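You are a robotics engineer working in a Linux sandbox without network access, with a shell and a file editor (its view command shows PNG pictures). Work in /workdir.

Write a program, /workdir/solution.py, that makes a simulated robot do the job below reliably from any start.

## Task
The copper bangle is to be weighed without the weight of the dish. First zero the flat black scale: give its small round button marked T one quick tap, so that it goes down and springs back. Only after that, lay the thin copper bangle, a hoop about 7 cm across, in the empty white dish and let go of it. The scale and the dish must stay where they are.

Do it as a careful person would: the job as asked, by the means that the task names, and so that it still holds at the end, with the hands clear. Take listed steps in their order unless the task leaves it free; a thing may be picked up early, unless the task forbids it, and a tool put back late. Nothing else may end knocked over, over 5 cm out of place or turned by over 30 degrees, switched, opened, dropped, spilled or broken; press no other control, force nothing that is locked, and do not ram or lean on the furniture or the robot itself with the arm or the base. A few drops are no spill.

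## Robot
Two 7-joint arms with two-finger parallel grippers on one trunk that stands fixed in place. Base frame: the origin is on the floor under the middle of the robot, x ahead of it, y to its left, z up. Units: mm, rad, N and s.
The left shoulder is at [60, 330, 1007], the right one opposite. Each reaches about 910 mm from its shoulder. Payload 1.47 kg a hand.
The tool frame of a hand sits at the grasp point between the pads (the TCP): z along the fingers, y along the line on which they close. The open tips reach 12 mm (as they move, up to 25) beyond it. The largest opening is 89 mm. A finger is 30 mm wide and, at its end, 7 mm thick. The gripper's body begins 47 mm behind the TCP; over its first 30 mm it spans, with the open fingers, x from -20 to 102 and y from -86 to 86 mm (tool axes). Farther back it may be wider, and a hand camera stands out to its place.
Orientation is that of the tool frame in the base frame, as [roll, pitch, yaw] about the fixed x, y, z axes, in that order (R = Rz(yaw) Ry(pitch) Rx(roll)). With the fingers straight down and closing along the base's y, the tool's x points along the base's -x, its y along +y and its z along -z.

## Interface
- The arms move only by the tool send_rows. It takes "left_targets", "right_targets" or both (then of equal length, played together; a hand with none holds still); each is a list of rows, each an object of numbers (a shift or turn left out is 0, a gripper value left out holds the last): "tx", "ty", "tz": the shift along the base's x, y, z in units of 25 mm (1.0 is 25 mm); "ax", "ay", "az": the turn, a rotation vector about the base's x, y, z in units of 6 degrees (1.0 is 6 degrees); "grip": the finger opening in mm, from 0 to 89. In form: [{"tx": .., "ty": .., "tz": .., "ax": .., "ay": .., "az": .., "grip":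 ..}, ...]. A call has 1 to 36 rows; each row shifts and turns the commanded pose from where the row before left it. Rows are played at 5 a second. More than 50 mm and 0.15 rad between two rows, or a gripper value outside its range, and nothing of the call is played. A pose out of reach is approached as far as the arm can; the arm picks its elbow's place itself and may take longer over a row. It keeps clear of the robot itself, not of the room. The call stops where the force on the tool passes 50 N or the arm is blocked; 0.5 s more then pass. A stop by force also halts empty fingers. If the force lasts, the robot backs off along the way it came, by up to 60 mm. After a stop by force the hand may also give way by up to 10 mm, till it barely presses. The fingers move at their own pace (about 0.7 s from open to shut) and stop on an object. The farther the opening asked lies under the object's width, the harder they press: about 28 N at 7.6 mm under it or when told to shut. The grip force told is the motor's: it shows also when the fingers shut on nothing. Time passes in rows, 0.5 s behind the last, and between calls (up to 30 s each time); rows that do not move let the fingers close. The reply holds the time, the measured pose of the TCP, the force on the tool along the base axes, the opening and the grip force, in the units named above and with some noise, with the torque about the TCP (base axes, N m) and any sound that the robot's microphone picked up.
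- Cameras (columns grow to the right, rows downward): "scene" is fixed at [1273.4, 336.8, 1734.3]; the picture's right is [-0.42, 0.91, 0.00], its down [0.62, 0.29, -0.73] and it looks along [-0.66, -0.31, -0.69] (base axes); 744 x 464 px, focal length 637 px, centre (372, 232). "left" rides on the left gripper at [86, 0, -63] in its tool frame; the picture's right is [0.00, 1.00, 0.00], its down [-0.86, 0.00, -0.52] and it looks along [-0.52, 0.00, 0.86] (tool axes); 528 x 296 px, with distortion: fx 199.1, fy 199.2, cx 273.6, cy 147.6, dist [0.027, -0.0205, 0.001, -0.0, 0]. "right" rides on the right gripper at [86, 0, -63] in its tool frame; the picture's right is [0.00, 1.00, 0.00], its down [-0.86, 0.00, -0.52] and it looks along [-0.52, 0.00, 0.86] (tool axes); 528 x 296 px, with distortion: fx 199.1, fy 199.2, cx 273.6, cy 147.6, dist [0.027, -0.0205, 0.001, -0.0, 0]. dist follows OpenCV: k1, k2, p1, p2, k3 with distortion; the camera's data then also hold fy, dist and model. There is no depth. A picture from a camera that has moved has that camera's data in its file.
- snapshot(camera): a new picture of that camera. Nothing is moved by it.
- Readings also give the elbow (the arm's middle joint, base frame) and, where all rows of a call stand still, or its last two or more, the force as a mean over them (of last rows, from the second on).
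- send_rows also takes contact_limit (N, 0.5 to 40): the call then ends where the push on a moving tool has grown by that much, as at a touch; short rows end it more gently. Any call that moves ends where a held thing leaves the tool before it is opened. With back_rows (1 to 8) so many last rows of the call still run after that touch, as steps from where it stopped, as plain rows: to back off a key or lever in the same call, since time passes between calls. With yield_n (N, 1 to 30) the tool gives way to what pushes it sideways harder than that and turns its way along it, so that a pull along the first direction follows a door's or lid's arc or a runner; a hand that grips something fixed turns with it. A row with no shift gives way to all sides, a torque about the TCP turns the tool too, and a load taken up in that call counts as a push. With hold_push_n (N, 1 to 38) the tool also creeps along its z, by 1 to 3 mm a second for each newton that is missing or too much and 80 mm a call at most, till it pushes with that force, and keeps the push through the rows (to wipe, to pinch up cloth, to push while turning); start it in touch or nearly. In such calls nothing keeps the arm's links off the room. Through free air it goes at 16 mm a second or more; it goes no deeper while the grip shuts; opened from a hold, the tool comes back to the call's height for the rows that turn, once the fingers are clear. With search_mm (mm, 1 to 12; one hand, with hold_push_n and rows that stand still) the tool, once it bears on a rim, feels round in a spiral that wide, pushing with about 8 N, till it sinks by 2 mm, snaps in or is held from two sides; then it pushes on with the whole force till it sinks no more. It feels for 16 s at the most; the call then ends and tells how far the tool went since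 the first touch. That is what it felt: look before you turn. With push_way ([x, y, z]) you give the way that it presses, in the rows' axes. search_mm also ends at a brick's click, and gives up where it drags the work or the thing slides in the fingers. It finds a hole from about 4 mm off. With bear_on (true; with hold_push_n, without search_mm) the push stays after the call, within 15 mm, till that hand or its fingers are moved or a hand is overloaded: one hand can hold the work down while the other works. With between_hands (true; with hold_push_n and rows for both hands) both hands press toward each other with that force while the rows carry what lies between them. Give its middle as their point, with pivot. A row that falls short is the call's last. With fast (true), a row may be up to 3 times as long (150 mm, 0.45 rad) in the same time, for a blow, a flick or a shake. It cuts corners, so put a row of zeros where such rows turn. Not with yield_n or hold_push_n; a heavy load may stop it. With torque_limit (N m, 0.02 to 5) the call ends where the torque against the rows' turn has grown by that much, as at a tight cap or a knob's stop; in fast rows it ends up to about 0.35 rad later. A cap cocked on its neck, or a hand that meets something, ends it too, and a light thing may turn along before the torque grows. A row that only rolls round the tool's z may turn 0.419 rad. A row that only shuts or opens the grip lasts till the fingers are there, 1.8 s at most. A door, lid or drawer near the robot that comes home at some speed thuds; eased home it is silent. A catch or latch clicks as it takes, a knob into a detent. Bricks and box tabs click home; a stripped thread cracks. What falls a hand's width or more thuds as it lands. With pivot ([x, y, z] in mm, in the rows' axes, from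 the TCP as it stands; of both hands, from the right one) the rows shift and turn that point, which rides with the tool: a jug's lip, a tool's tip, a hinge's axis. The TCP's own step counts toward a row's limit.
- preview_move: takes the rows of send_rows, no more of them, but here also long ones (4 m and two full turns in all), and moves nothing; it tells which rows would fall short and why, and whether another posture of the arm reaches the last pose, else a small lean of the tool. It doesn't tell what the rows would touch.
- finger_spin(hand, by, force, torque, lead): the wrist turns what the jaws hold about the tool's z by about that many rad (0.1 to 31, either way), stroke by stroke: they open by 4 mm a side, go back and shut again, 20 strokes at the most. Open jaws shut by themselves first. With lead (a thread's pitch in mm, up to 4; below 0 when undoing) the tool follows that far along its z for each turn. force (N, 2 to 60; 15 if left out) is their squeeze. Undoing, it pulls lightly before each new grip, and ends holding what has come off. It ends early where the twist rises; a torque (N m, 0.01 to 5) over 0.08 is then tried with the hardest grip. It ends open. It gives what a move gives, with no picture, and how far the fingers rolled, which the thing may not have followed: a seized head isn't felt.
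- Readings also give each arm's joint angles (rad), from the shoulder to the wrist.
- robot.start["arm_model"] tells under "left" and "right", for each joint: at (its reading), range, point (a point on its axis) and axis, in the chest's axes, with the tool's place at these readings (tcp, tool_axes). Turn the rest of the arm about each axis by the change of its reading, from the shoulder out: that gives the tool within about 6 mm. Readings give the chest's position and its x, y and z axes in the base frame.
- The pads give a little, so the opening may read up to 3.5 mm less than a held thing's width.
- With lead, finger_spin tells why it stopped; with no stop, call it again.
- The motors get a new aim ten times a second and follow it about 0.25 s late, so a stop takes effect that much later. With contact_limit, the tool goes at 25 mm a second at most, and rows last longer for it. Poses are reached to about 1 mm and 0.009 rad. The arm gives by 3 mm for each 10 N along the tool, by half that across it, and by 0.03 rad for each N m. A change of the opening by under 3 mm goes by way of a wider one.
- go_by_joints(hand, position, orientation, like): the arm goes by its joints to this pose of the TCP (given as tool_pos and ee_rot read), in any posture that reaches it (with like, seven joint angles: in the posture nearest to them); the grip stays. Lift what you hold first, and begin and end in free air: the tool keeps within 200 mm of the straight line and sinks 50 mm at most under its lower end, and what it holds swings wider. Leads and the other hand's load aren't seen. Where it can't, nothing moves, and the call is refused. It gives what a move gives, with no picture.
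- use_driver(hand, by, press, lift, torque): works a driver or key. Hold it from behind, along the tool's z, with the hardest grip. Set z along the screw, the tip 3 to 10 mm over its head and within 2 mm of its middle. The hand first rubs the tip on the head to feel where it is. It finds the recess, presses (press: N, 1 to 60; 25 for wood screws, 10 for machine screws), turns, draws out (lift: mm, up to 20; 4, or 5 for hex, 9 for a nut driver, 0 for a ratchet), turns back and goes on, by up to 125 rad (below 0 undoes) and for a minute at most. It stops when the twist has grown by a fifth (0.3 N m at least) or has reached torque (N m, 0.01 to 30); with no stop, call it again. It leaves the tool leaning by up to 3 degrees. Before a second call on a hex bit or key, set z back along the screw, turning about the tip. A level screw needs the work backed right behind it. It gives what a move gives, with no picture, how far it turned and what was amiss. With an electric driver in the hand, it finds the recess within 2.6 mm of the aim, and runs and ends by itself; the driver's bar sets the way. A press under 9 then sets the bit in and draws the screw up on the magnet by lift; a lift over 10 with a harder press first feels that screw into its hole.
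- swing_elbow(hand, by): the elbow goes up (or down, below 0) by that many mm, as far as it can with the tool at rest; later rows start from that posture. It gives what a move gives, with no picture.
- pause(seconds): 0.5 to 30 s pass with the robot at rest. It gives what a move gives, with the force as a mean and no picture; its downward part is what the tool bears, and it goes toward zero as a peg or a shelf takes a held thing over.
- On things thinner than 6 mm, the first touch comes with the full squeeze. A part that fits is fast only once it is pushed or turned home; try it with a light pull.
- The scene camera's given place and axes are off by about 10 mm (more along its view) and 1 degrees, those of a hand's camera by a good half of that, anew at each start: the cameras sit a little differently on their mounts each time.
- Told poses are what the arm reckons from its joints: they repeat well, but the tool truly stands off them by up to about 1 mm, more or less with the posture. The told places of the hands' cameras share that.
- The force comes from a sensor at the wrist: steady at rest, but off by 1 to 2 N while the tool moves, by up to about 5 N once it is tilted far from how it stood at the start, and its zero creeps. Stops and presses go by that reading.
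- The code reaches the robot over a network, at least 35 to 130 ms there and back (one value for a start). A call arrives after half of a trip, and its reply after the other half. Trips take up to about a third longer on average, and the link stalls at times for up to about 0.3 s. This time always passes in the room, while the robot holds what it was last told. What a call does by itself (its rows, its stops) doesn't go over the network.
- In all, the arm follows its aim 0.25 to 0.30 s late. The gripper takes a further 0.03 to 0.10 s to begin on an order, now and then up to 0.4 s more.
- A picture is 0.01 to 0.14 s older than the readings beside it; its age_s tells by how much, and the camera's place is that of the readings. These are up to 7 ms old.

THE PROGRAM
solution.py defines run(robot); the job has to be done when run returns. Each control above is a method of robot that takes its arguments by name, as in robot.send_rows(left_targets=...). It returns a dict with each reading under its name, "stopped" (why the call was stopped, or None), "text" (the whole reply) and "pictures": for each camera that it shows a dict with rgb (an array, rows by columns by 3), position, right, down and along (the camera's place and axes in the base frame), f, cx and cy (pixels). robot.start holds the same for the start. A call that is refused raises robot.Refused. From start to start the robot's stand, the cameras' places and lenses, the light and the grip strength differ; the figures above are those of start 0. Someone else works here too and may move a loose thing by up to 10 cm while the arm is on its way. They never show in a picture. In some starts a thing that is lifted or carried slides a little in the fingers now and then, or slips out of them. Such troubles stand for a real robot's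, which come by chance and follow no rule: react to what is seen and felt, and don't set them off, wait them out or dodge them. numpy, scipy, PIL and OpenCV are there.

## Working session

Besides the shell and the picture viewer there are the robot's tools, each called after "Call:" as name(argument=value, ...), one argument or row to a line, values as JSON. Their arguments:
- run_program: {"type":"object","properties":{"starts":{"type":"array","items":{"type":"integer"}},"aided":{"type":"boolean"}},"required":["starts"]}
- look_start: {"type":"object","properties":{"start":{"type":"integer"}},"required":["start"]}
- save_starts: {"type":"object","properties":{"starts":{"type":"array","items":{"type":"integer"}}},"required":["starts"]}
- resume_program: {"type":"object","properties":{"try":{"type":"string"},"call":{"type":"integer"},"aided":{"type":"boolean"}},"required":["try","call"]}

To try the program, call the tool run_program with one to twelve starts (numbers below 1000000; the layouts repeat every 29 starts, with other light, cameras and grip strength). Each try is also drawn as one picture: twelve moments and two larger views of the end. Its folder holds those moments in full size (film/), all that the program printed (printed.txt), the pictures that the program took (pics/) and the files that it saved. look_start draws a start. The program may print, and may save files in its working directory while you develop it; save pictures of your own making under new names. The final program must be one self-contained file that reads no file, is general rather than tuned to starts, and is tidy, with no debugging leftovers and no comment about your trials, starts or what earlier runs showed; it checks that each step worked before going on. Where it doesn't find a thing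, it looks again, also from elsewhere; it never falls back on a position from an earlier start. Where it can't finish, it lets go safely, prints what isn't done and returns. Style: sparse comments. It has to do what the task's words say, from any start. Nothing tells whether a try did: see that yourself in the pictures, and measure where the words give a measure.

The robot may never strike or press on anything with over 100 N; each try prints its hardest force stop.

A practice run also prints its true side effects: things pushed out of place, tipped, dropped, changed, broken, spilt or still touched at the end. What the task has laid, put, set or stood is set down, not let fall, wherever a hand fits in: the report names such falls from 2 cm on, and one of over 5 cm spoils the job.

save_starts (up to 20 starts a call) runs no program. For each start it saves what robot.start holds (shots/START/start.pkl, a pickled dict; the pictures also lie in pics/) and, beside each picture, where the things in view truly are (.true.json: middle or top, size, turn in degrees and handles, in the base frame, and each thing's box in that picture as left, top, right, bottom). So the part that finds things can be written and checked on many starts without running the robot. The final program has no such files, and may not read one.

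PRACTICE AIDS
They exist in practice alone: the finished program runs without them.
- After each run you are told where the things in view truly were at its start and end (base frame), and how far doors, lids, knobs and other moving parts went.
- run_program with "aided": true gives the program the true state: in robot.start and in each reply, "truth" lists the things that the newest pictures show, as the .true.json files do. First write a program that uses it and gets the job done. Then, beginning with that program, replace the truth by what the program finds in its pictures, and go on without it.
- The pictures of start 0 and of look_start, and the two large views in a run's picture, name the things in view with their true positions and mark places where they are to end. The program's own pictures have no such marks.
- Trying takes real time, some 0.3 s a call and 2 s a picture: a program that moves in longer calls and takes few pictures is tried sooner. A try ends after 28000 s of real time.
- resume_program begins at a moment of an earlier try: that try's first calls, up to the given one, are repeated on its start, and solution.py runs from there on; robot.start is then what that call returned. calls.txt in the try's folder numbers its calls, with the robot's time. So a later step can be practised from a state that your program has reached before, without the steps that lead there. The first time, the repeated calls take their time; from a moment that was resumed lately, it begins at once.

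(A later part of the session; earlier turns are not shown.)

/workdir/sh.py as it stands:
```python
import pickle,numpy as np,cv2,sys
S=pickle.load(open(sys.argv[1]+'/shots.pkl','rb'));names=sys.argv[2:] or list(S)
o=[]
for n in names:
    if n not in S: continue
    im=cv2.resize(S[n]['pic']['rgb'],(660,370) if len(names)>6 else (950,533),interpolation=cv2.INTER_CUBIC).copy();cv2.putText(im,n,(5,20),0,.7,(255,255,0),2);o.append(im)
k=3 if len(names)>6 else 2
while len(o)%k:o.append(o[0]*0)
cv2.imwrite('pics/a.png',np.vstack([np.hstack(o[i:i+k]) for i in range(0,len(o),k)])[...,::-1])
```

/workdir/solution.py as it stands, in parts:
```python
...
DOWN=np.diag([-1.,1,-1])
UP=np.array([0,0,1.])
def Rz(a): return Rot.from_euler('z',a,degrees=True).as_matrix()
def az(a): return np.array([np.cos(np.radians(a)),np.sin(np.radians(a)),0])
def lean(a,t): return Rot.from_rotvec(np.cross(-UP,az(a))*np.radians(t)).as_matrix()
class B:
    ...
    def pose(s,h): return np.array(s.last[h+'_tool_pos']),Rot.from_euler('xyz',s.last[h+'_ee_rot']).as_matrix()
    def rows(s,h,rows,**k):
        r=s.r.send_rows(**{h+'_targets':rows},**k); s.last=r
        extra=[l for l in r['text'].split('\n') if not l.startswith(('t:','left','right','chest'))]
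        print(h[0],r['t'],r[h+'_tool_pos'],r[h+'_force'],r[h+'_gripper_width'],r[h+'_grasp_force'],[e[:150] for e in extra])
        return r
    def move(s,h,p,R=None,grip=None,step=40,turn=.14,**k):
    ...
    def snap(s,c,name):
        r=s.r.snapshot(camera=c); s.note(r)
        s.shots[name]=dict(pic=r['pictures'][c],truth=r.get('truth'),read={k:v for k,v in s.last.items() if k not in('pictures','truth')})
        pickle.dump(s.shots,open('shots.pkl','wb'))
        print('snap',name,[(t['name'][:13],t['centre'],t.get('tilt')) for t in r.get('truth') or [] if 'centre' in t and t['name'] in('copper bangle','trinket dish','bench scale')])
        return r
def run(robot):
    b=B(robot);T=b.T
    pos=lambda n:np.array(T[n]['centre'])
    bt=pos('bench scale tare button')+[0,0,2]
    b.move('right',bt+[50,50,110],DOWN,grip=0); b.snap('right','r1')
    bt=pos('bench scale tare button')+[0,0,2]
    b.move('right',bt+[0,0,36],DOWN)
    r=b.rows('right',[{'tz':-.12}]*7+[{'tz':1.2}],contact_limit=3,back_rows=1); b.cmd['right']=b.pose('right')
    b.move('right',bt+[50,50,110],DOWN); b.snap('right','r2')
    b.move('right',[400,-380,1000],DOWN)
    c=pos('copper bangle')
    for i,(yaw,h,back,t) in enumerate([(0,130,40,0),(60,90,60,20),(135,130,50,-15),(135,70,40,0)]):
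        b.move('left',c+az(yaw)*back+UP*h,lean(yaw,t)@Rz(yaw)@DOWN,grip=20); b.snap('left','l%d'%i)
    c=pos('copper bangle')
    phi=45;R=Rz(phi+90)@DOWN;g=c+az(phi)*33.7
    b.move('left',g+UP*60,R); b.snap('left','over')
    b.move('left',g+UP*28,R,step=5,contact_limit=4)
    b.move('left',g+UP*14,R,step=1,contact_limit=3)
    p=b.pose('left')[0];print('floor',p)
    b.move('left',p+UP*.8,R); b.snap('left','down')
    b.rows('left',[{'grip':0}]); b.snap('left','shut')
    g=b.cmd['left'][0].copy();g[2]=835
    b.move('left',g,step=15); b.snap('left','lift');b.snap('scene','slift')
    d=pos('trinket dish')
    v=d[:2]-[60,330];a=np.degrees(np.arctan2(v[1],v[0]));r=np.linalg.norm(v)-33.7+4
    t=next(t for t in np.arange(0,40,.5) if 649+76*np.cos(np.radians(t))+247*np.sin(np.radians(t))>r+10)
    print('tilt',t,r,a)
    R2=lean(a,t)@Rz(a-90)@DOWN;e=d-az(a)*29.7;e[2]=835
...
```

View /workdir/pics/a.png

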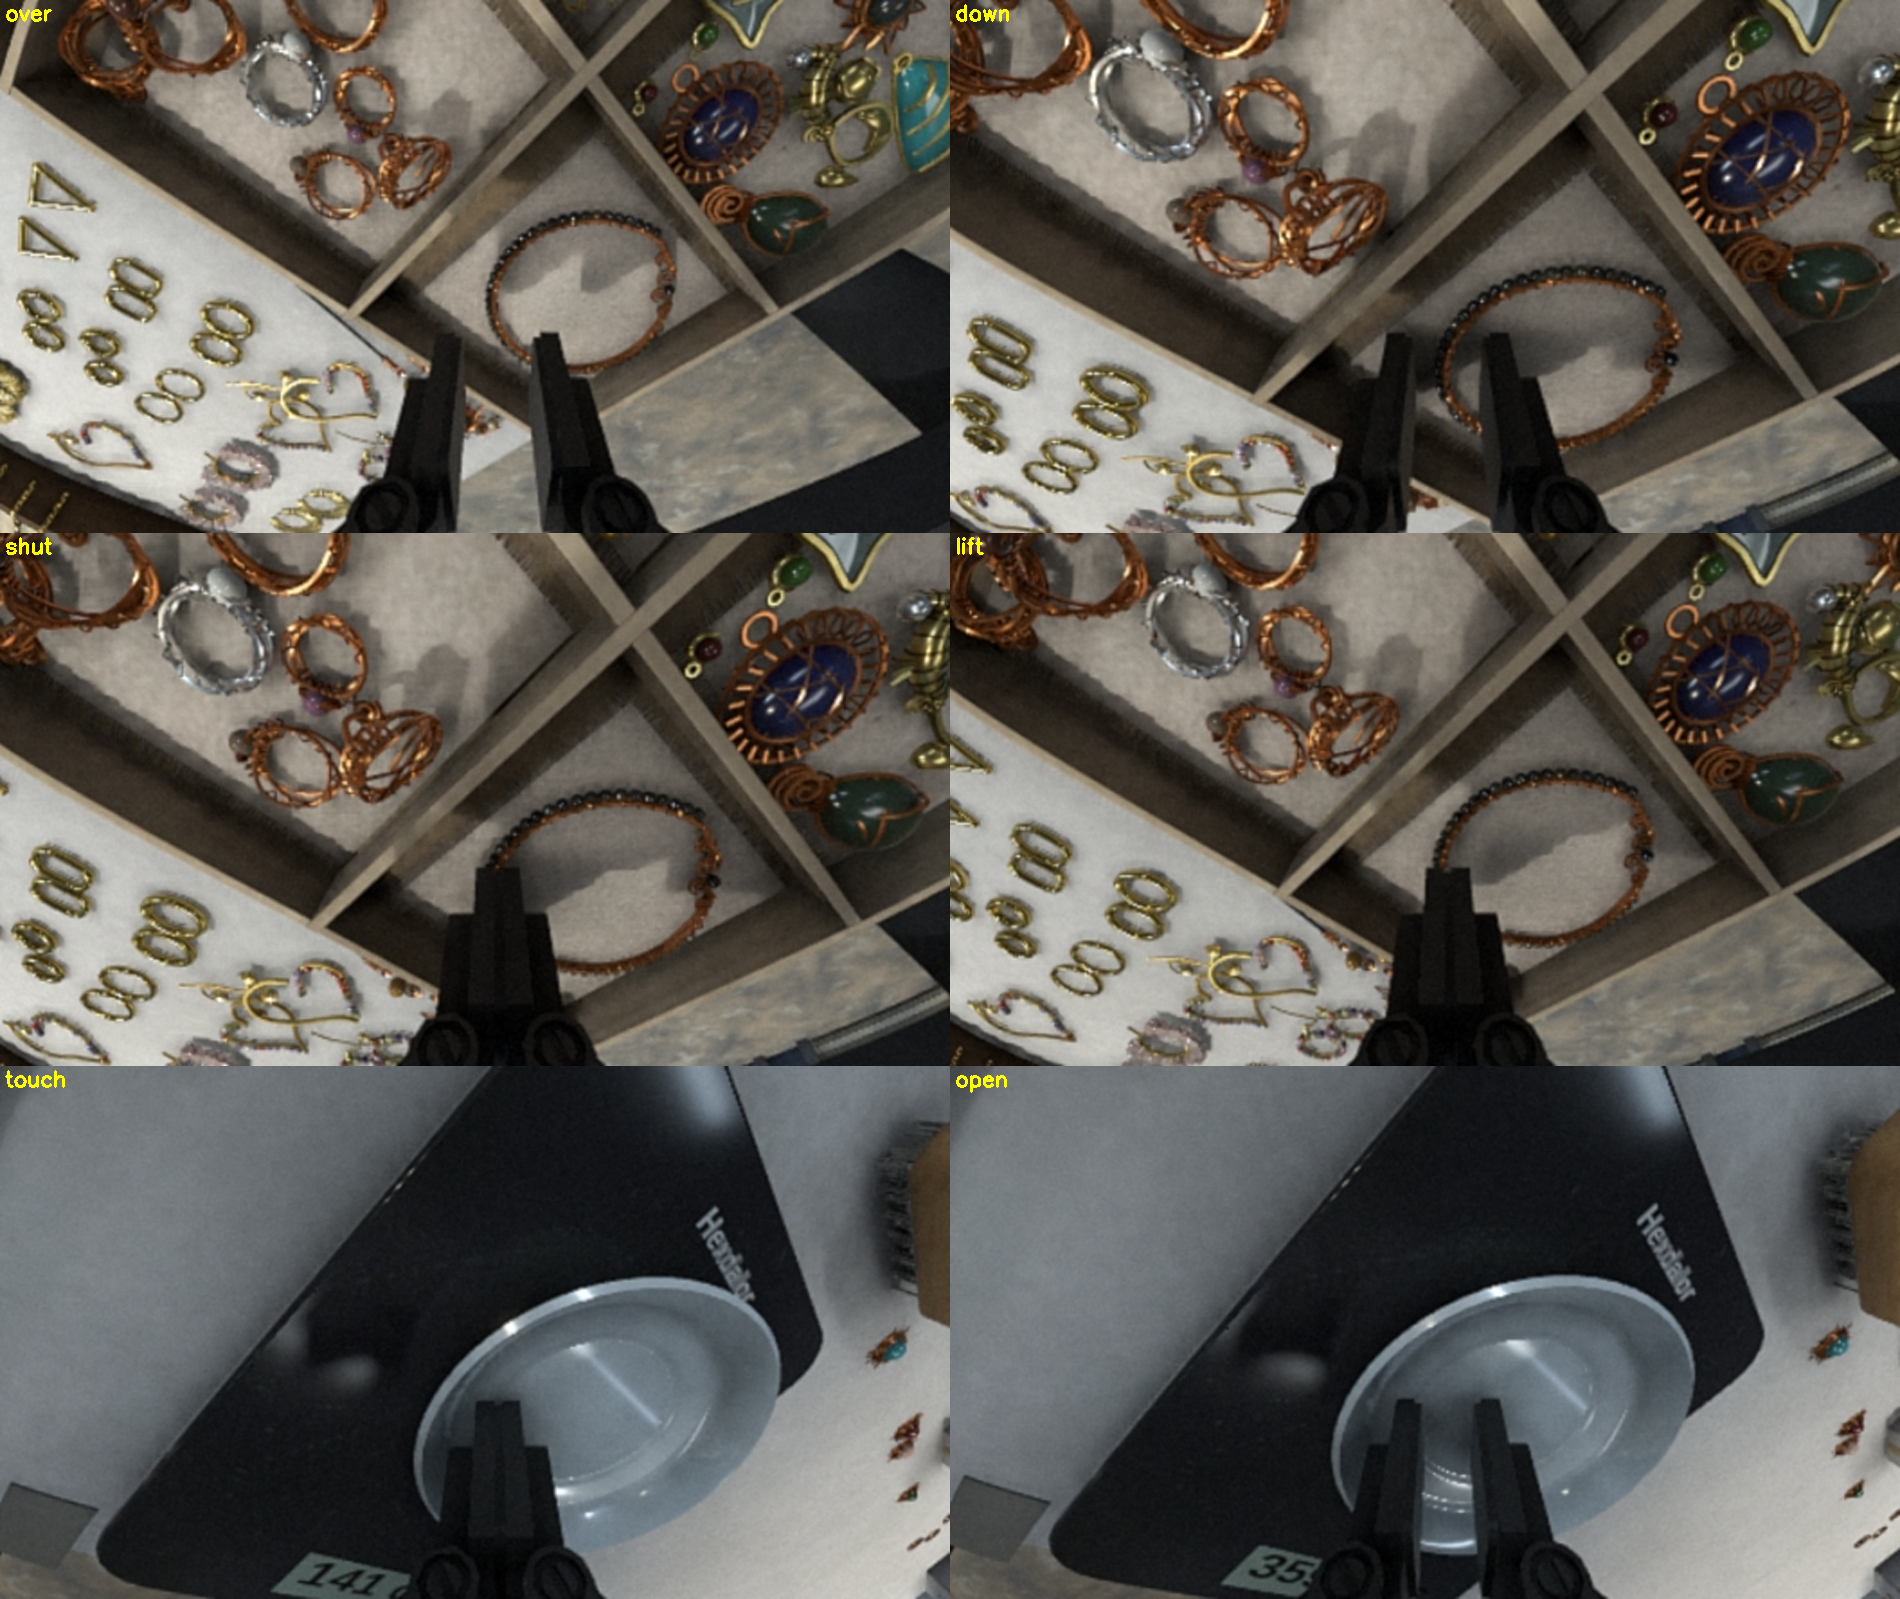

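```bash
cd /workdir; cp solution.py aided1.py; python3 - <<'E'
s=open('aided1.py').read()
head=s[:s.index('def run(robot)')]
open('head.py','w').write(head)
open('solution.py','w').write(head+'''
def run(robot):
    b=B(robot);T=b.T
    pos=lambda n:np.array(T[n]['centre'])
    c=pos('copper bangle')
    phi=45;R=Rz(phi+90)@DOWN
    b.move('left',c+UP*100,R,grip=20)
    for i,(dz,g_) in enumerate([(-1,0),(-2,0),(-3,0),(-2,4)]):
        b.snap('left','a%d'%i); c=pos('copper bangle');g=c+az(phi)*33.7
        b.move('left',g+UP*45,R)
        b.move('left',g+UP*27,R,step=5,contact_limit=4)
        b.move('left',g+UP*14,R,step=1,contact_limit=5)
        p=b.pose('left')[0];print('floor',p, 'dz',dz)
        b.move('left',p+UP*dz,R); 
        b.rows('left',[{'grip':g_}]); b.snap('left','shut%d'%i)
        b.move('left',p+UP*15,R,step=3); b.snap('left','lift%d'%i)
        b.move('left',p+UP*1,R,step=3)
        b.rows('left',[{'grip':20}])
        b.move('left',g+UP*45,R)
''')
E
```

```text
(no output)
```

Call:
run_program(
  starts=[0],
  aided=true,
)

```text
start 0: the program ran to its end; ended at 56 s after 49 calls; force stops 0; side effects: none; picture: runs/005_start0/film.png
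truly, at the start (base frame, mm): bench scale tare button middle [534.0, -275.0, 769.0], slid to -0.0 (shut 0.0, open 2.0); copper bangle middle [547.0, 200.0, 756.0], turned -90.0 degrees; trinket dish top [648.0, -220.0, 775.0], turned -90.0 degrees; bench scale middle [620.0, -220.0, 759.0], turned -90.0 degrees; trinket dish middle [648.0, -220.0, 779.0], turned -90.0 degrees; green stone pendant middle [531.0, 135.0, 759.0], turned -90.0 degrees; turquoise shell pendant middle [530.0, 82.0, 757.0], turned -90.0 degrees; dolphin charm middle [536.0, 103.0, 756.0], turned -90.0 degrees; seahorse charm middle [559.0, 108.0, 758.0], turned -90.0 degrees; linen liner middle [552.0, 100.0, 753.0], turned -90.0 degrees; lapis pendant middle [572.0, 132.0, 758.0], turned -90.0 degrees; linen liner middle [552.0, 202.0, 754.0], turned -90.0 degrees; copper sun charm middle [566.0, 85.0, 758.0], turned -90.0 degrees; malachite sun pendant middle [535.0, 28.0, 758.0], turned -90.0 degrees; fish bead middle [576.0, 62.0, 757.0], turned -90.0 degrees; ray charm middle [594.0, 105.0, 755.0], turned -90.0 degrees
truly, at the end (base frame, mm): bench scale tare button middle [534.0, -275.0, 769.0], slid to -0.0 (shut 0.0, open 2.0); copper bangle middle [548.0, 199.0, 756.0], turned -89.0 degrees; trinket dish top [648.0, -220.0, 775.0], turned -90.0 degrees; bench scale middle [620.0, -220.0, 759.0], turned -90.0 degrees; trinket dish middle [648.0, -220.0, 779.0], turned -90.0 degrees; linen liner middle [555.0, 205.0, 754.0], turned -90.0 degrees; wide plain copper ring middle [627.0, 201.0, 765.0], turned -90.0 degrees; jasper copper ring middle [640.0, 225.0, 757.0], turned -90.0 degrees; copper sun necklace middle [641.0, 284.0, 753.0], turned -90.0 degrees; amethyst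 copper ring middle [648.0, 198.0, 757.0], turned -90.0 degrees; garnet stone charm middle [592.0, 143.0, 757.0], turned -90.0 degrees; lapis pendant middle [572.0, 132.0, 758.0], turned -90.0 degrees; linen liner middle [661.0, 202.0, 754.0], turned -90.0 degrees; moonstone silver ring middle [666.0, 211.0, 757.0], turned -90.0 degrees; green stone pendant middle [531.0, 135.0, 759.0], turned -90.0 degrees; wire heart earring middle [584.0, 318.0, 753.0], turned -90.0 degrees
truly, parts that move: bench scale tare button slides from 0 (shut) to 2 (open) mm: -0 at the start, -0 to -0 on the way, -0 at the end
et dish', [648.0, -220.0, 779.0], 0)]
l 28.4 [569.8, 223.4, 779.7] [0.2, -0.2, -0.3] 8.4 16.6 []
l 29.5 [569.8, 223.3, 779.8] [0.0, -0.2, -0.1] 19.5 0.1 []
l 30.4 [570.7, 222.6, 801.6] [0.1, -0.2, -0.1] 19.5 0.1 []
snap a2 [('copper bangle', [547.0, 199.0, 756.0], 0), ('bench scale', [620.0, -220.0, 759.0], 0), ('trinket dish', [648.0, -220.0, 779.0], 0)]
l 31.4 [570.8, 222.7, 801.2] [-0.1, -0.2, 0.0] 19.5 0.1 []
l 32.9 [570.7, 222.9, 782.8] [0.3, -0.5, 0.2] 19.5 0.0 []
l 35.2 [571.1, 222.8, 779.3] [-0.2, -0.3, 0.6] 19.5 0.0 ["stopped in row 8 (left hand): the force on the tool changed by as much as was asked; the commanded pose now lies on the row's line, as far along as th"]
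floor [571.1 222.8 779.3] dz -3
l 36.0 [571.2, 222.8, 779.1] [-2.1, 0.3, 5.6] 19.5 0.1 []
l 37.5 [570.7, 221.2, 779.2] [-1.5, -1.6, 5.4] 8.4 27.8 []
snap shut2 [('copper bangle', [548.0, 197.0, 756.0], 0), ('bench scale', [620.0, -220.0, 759.0], 0), ('trinket dish', [648.0, -220.0, 779.0], 0)]
l 39.6 [570.6, 222.2, 794.7] [0.3, -0.3, 0.0] 8.4 27.7 []
snap lift2 [('copper bangle', [548.0, 198.0, 772.0], 0), ('bench scale', [620.0, -220.0, 759.0], 0), ('trinket dish', [648.0, -220.0, 779.0], 0)]
l 41.4 [570.8, 222.4, 780.2] [0.3, 0.0, 0.1] 8.4 27.8 []
l 42.7 [570.7, 222.4, 780.1] [0.2, 0.0, 0.2] 20.4 0.1 []
l 43.6 [569.7, 222.2, 800.7] [0.4, 0.0, -0.1] 20.4 0.0 []
snap a3 [('copper bangle', [548.0, 199.0, 756.0], 0), ('bench scale', [620.0, -220.0, 759.0], 0), ('trinket dish', [648.0, -220.0, 779.0], 0)]
l 44.7 [571.3, 223.0, 800.5] [0.1, -0.2, 0.1] 20.4 0.0 []
l 46.1 [571.0, 223.1, 782.1] [0.2, -0.2, 0.0] 20.4 0.1 []
l 48.4 [571.7, 222.9, 779.3] [0.3, -0.1, 0.9] 20.4 0.0 ["stopped in row 8 (left hand): the force on the tool changed by as much as was asked; the commanded pose now lies on the row's line, as far along as th"]
floor [571.7 222.9 779.3] dz -2
l 49.2 [571.8, 222.8, 779.1] [-0.1, 0.6, 3.1] 20.4 0.0 []
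l 50.5 [571.6, 221.7, 779.3] [-1.1, -0.8, 4.1] 8.4 16.7 []
snap shut3 [('copper bangle', [548.0, 198.0, 757.0], 1), ('bench scale', [620.0, -220.0, 759.0], 0), ('trinket dish', [648.0, -220.0, 779.0], 0)]
l 52.5 [571.1, 222.6, 794.3] [0.2, -0.2, -0.4] 8.4 16.2 []
snap lift3 [('copper bangle', [548.0, 199.0, 772.0], 1), ('bench scale', [620.0, -220.0, 759.0], 0), ('trinket dish', [648.0, -220.0, 779.0], 0)]
l 54.4 [570.7, 222.7, 779.5] [0.2, -0.3, 0.0] 8.4 16.6 []
l 55.5 [570.6, 222.6, 779.5] [0.2, -0.4, 0.3] 19.5 0.1 []
l 56.3 [571.2, 222.4, 800.5] [0.3, -0.2, 0.0] 19.5 0.1 []
```

```bash
cd /workdir; d=$(ls -d runs/* | tail -1); cut -c1-200 $d/printed.txt; python3 sh.py $d shut0 lift0 shut1 lift1 shut2 lift2
```

```text
l 4.1 [546.8, 199.1, 856.5] [0.0, -0.2, 0.1] 19.5 0.1 []
snap a0 [('copper bangle', [547.0, 200.0, 756.0], 0), ('bench scale', [620.0, -220.0, 759.0], 0), ('trinket dish', [648.0, -220.0, 779.0], 0)]
l 5.3 [571.1, 222.3, 801.3] [0.4, -0.2, 0.3] 19.5 0.0 []
l 6.8 [570.4, 223.0, 784.0] [0.2, 0.0, -0.1] 19.5 0.0 []
l 9.2 [571.0, 222.8, 779.4] [0.3, 0.0, 0.4] 19.5 0.1 ["stopped in row 9 (left hand): the force on the tool changed by as much as was asked; the commanded pose now lies on the row's line, as far along 
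floor [571.  222.8 779.4] dz -1
l 10.1 [571.1, 222.8, 779.3] [-0.4, 0.1, 2.1] 19.5 0.1 []
l 11.4 [569.9, 223.0, 779.2] [0.5, -0.2, 2.6] 8.4 28.2 []
snap shut0 [('copper bangle', [547.0, 200.0, 757.0], 0), ('bench scale', [620.0, -220.0, 759.0], 0), ('trinket dish', [648.0, -220.0, 779.0], 0)]
l 13.4 [570.9, 223.2, 794.2] [-0.1, -0.1, -0.3] 8.4 28.0 []
snap lift0 [('copper bangle', [548.0, 200.0, 771.0], 0), ('bench scale', [620.0, -220.0, 759.0], 0), ('trinket dish', [648.0, -220.0, 779.0], 0)]
l 15.3 [570.5, 222.8, 780.6] [0.3, -0.5, -0.3] 8.4 28.4 []
l 16.4 [570.5, 222.7, 780.5] [0.0, -0.4, -0.2] 20.4 0.0 []
l 17.3 [569.9, 224.3, 801.0] [0.4, 0.0, -0.2] 20.4 0.0 []
snap a1 [('copper bangle', [547.0, 199.0, 756.0], 0), ('bench scale', [620.0, -220.0, 759.0], 0), ('trinket dish', [648.0, -220.0, 779.0], 0)]
l 18.3 [570.7, 223.1, 801.3] [0.0, -0.2, 0.0] 20.4 0.1 []
l 19.8 [569.9, 223.4, 783.0] [0.0, -0.2, 0.0] 20.4 0.1 []
l 22.2 [570.4, 223.3, 779.1] [0.0, -0.1, 0.7] 20.4 0.2 ["stopped in row 8 (left hand): the force on the tool changed by as much as was asked; the commanded pose now lies on the row's line, as far alon
floor [570.4 223.3 779.1] dz -2
l 23.1 [570.5, 223.3, 779.0] [-1.2, 0.2, 3.8] 20.4 0.1 []
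l 24.6 [570.9, 222.9, 779.2] [0.4, 0.8, 3.3] 8.4 16.5 []
snap shut1 [('copper bangle', [548.0, 199.0, 756.0], 0), ('bench scale', [620.0, -220.0, 759.0], 0), ('trinket dish', [648.0, -220.0, 779.0], 0)]
l 26.6 [569.9, 223.0, 794.2] [0.1, -0.4, -0.2] 8.4 16.5 []
snap lift1 [('copper bangle', [547.0, 199.0, 772.0], 0), ('bench scale', [620.0, -220.0, 759.0], 0), ('trinket dish', [648.0, -220.0, 779.0], 0)]
l 28.4 [569.8, 223.4, 779.7] [0.2, -0.2, -0.3] 8.4 16.6 []
l 29.5 [569.8, 223.3, 779.8] [0.0, -0.2, -0.1] 19.5 0.1 []
l 30.4 [570.7, 222.6, 801.6] [0.1, -0.2, -0.1] 19.5 0.1 []
snap a2 [('copper bangle', [547.0, 199.0, 756.0], 0), ('bench scale', [620.0, -220.0, 759.0], 0), ('trinket dish', [648.0, -220.0, 779.0], 0)]
l 31.4 [570.8, 222.7, 801.2] [-0.1, -0.2, 0.0] 19.5 0.1 []
l 32.9 [570.7, 222.9, 782.8] [0.3, -0.5, 0.2] 19.5 0.0 []
l 35.2 [571.1, 222.8, 779.3] [-0.2, -0.3, 0.6] 19.5 0.0 ["stopped in row 8 (left hand): the force on the tool changed by as much as was asked; the commanded pose now lies on the row's line, as far alo
floor [571.1 222.8 779.3] dz -3
l 36.0 [571.2, 222.8, 779.1] [-2.1, 0.3, 5.6] 19.5 0.1 []
l 37.5 [570.7, 221.2, 779.2] [-1.5, -1.6, 5.4] 8.4 27.8 []
snap shut2 [('copper bangle', [548.0, 197.0, 756.0], 0), ('bench scale', [620.0, -220.0, 759.0], 0), ('trinket dish', [648.0, -220.0, 779.0], 0)]
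l 39.6 [570.6, 222.2, 794.7] [0.3, -0.3, 0.0] 8.4 27.7 []
snap lift2 [('copper bangle', [548.0, 198.0, 772.0], 0), ('bench scale', [620.0, -220.0, 759.0], 0), ('trinket dish', [648.0, -220.0, 779.0], 0)]
l 41.4 [570.8, 222.4, 780.2] [0.3, 0.0, 0.1] 8.4 27.8 []
l 42.7 [570.7, 222.4, 780.1] [0.2, 0.0, 0.2] 20.4 0.1 []
l 43.6 [569.7, 222.2, 800.7] [0.4, 0.0, -0.1] 20.4 0.0 []
snap a3 [('copper bangle', [548.0, 199.0, 756.0], 0), ('bench scale', [620.0, -220.0, 759.0], 0), ('trinket dish', [648.0, -220.0, 779.0], 0)]
l 44.7 [571.3, 223.0, 800.5] [0.1, -0.2, 0.1] 20.4 0.0 []
l 46.1 [571.0, 223.1, 782.1] [0.2, -0.2, 0.0] 20.4 0.1 []
l 48.4 [571.7, 222.9, 779.3] [0.3, -0.1, 0.9] 20.4 0.0 ["stopped in row 8 (left hand): the force on the tool changed by as much as was asked; the commanded pose now lies on the row's line, as far alon
floor [571.7 222.9 779.3] dz -2
l 49.2 [571.8, 222.8, 779.1] [-0.1, 0.6, 3.1] 20.4 0.0 []
l 50.5 [571.6, 221.7, 779.3] [-1.1, -0.8, 4.1] 8.4 16.7 []
snap shut3 [('copper bangle', [548.0, 198.0, 757.0], 1), ('bench scale', [620.0, -220.0, 759.0], 0), ('trinket dish', [648.0, -220.0, 779.0], 0)]
l 52.5 [571.1, 222.6, 794.3] [0.2, -0.2, -0.4] 8.4 16.2 []
snap lift3 [('copper bangle', [548.0, 199.0, 772.0], 1), ('bench scale', [620.0, -220.0, 759.0], 0), ('trinket dish', [648.0, -220.0, 779.0], 0)]
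l 54.4 [570.7, 222.7, 779.5] [0.2, -0.3, 0.0] 8.4 16.6 []
l 55.5 [570.6, 222.6, 779.5] [0.2, -0.4, 0.3] 19.5 0.1 []
l 56.3 [571.2, 222.4, 800.5] [0.3, -0.2, 0.0] 19.5 0.1 []
```

View /workdir/pics/a.png

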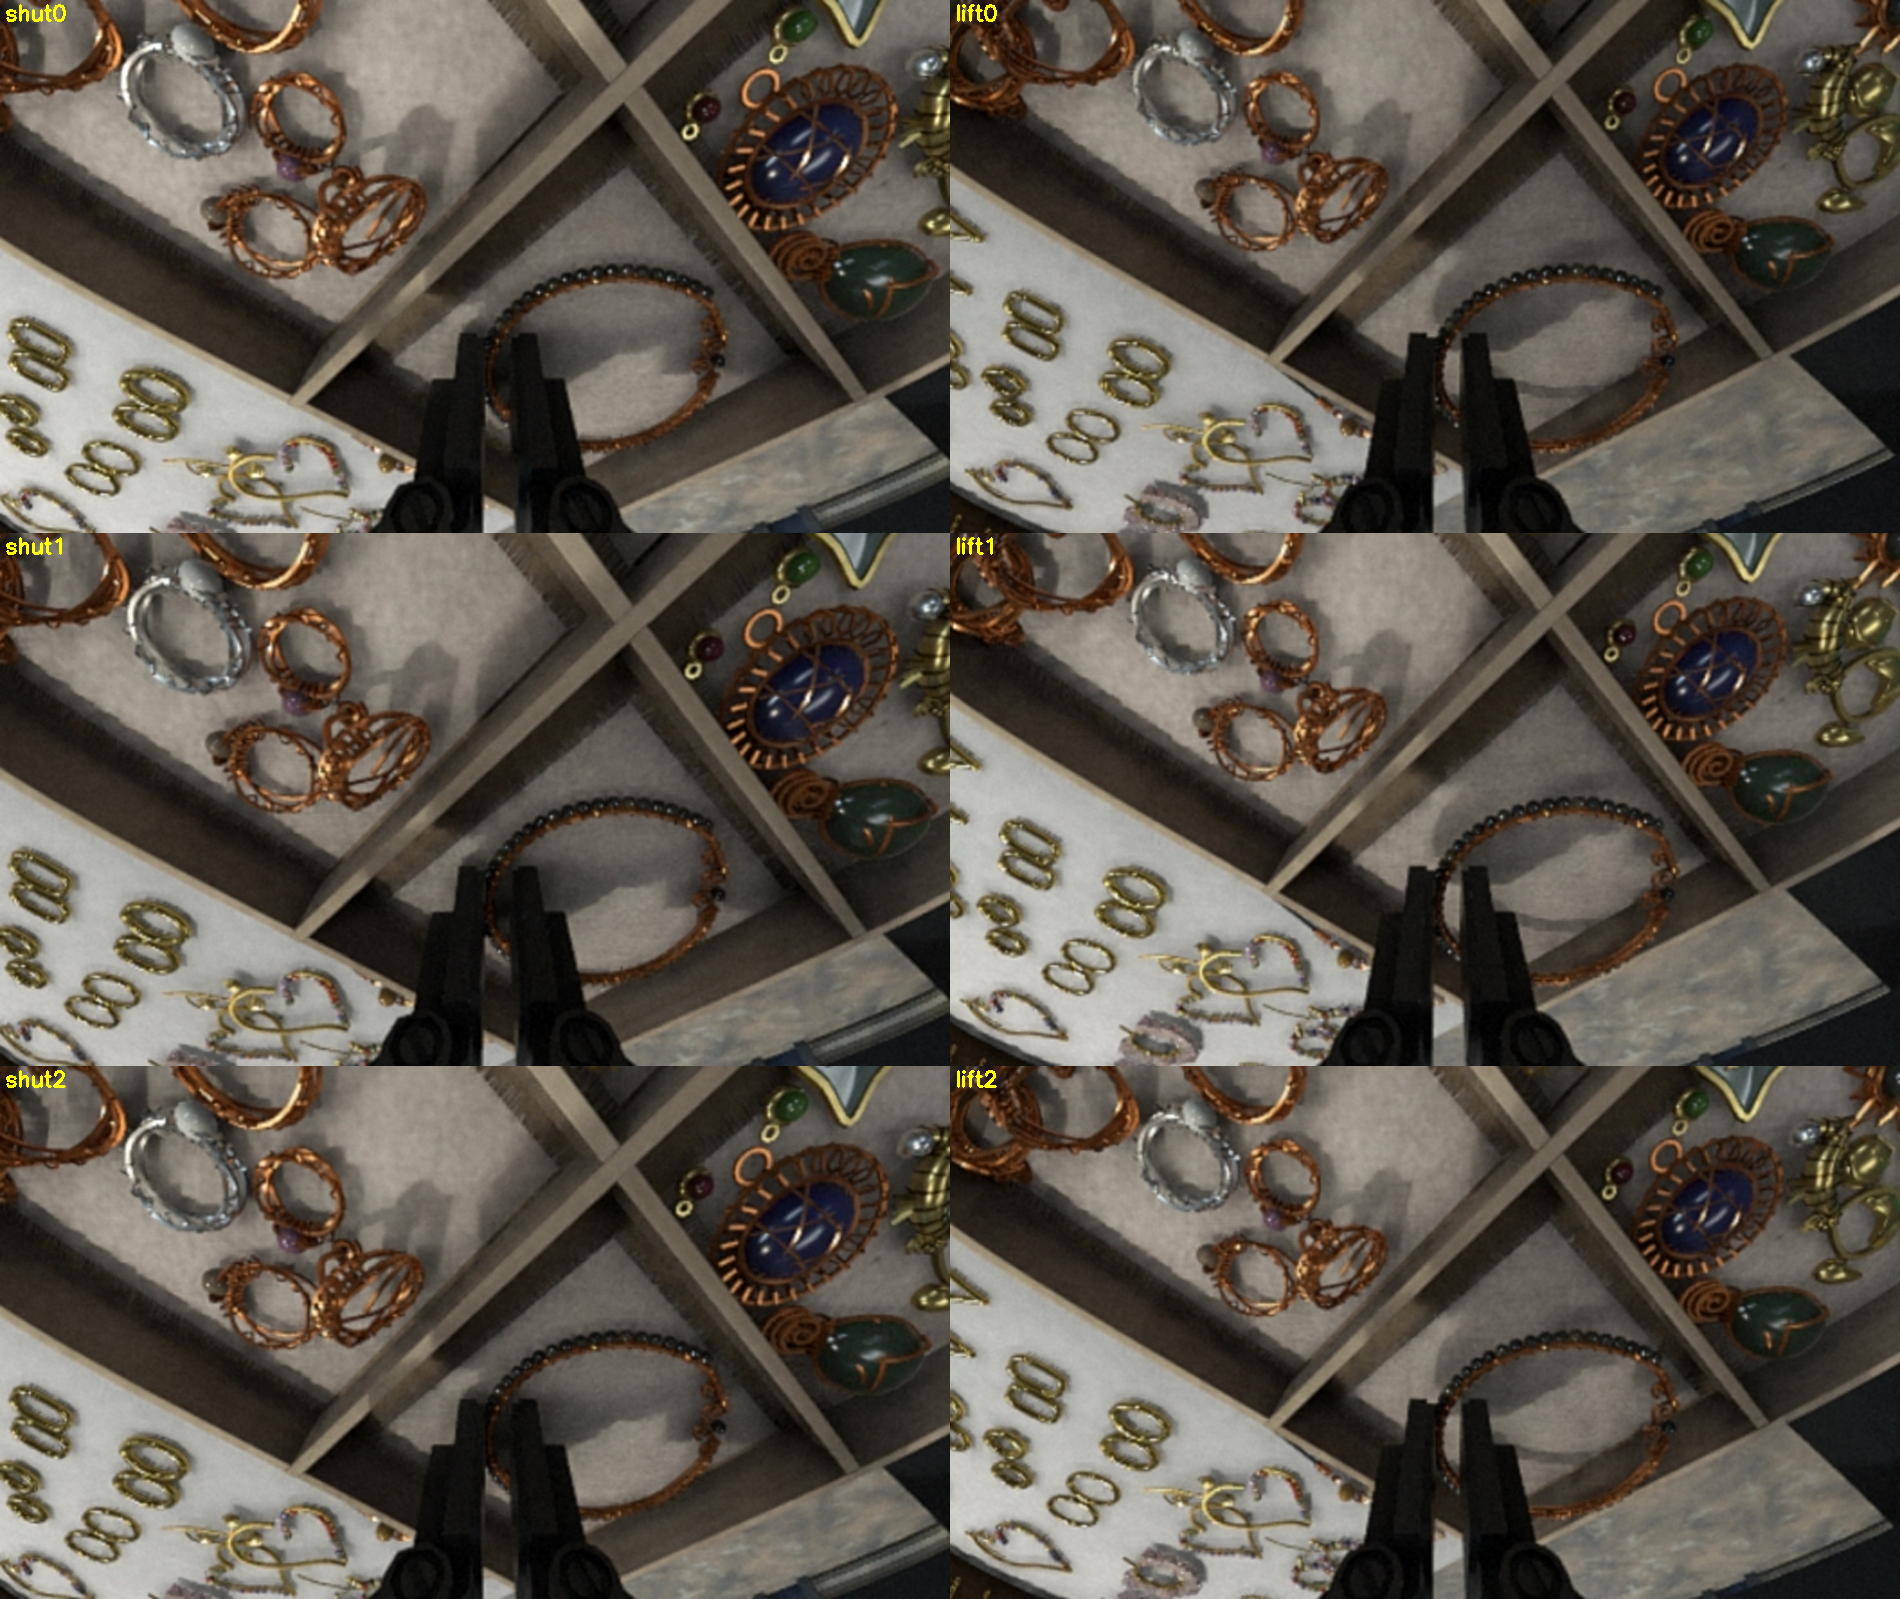

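```bash
cd /workdir; cat head.py > solution.py; cat >> solution.py <<'E'
def run(robot):
    b=B(robot);T=b.T
    pos=lambda n:np.array(T[n]['centre'])
    bt=pos('bench scale tare button')+[0,0,2]
    b.move('right',bt+[50,50,110],DOWN,grip=0); b.snap('right','r1')
    bt=pos('bench scale tare button')+[0,0,2]
    b.move('right',bt+[0,0,36],DOWN)
    r=b.rows('right',[{'tz':-.12}]*8+[{'tz':1.2}],contact_limit=3,back_rows=1); b.cmd['right']=b.pose('right')
    b.move('right',bt+[50,50,110],DOWN); b.snap('right','r2')
    b.move('right',[400,-380,1000],DOWN)
    c=pos('copper bangle')
    for i,(yaw,h,back,t) in enumerate([(0,130,40,0),(60,90,60,20),(135,130,50,-15),(135,70,40,0)]):
        b.move('left',c+az(yaw)*back+UP*h,lean(yaw,t)@Rz(yaw)@DOWN,grip=20); b.snap('left','l%d'%i)
    c=pos('copper bangle')
    phi=45;R=Rz(phi+90)@DOWN;g=c+az(phi)*33.7
    b.move('left',g+UP*60,R); b.snap('left','over')
    b.move('left',g+UP*28,R,step=5,contact_limit=4)
    b.move('left',g+UP*14,R,step=1,contact_limit=4)
    p=b.pose('left')[0];print('floor',p)
    b.move('left',p-UP*1,R)
    b.rows('left',[{'grip':0}]); b.snap('left','shut')
    def lost(r):
        if r['stopped'] or r['left_gripper_width']<3:
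            print('LOST');b.snap('left','lost');b.snap('scene','slost');b.move('left',b.cmd['left'][0]+UP*70);b.snap('left','lost2');return True
    g=b.cmd['left'][0].copy();g[2]=825
    if lost(b.move('left',g,step=15)):return
    b.snap('left','lift')
    d=pos('trinket dish')
    v=d[:2]-[60,330];a=np.degrees(np.arctan2(v[1],v[0]));r=np.linalg.norm(v)-33.7+6
    t=next(t for t in np.arange(0,40,.5) if 649+76*np.cos(np.radians(t))+247*np.sin(np.radians(t))>r+10)
    print('tilt',t,r,a)
    R2=lean(a,t)@Rz(a-90)@DOWN
    tip=d-az(a)*27.7;tip[2]=781
    e=tip-R2[:,2]*24.5
    w=Rot.from_matrix(R2@R.T).as_rotvec()
    for k in (1,2,3):
        if lost(b.move('left',g+(e+UP*25-g)*k/3,Rot.from_rotvec(w*k/3).as_matrix()@R,step=25)):return
        if k>1:b.snap('left','carry%d'%k)
    tip=pos('trinket dish')-az(a)*27.7;tip[2]=781
    e=tip-R2[:,2]*24.5
    b.move('left',e+UP*8,R2,step=5)
    b.move('left',e,R2,step=1,contact_limit=1.2)
    b.snap('left','touch')
    b.move('left',b.cmd['left'][0]+az(a)*2,grip=14);b.snap('left','open')
    b.move('left',b.cmd['left'][0]-R2[:,2]*60,step=10);b.snap('left','after')
    b.move('left',[480,150,950],R2)
    b.move('right',bt+[90,50,110],DOWN,grip=89); b.snap('right','r3')
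    b.move('right',[400,-380,1000],DOWN)
E
cp solution.py aided2.py
```

```text
(no output)
```

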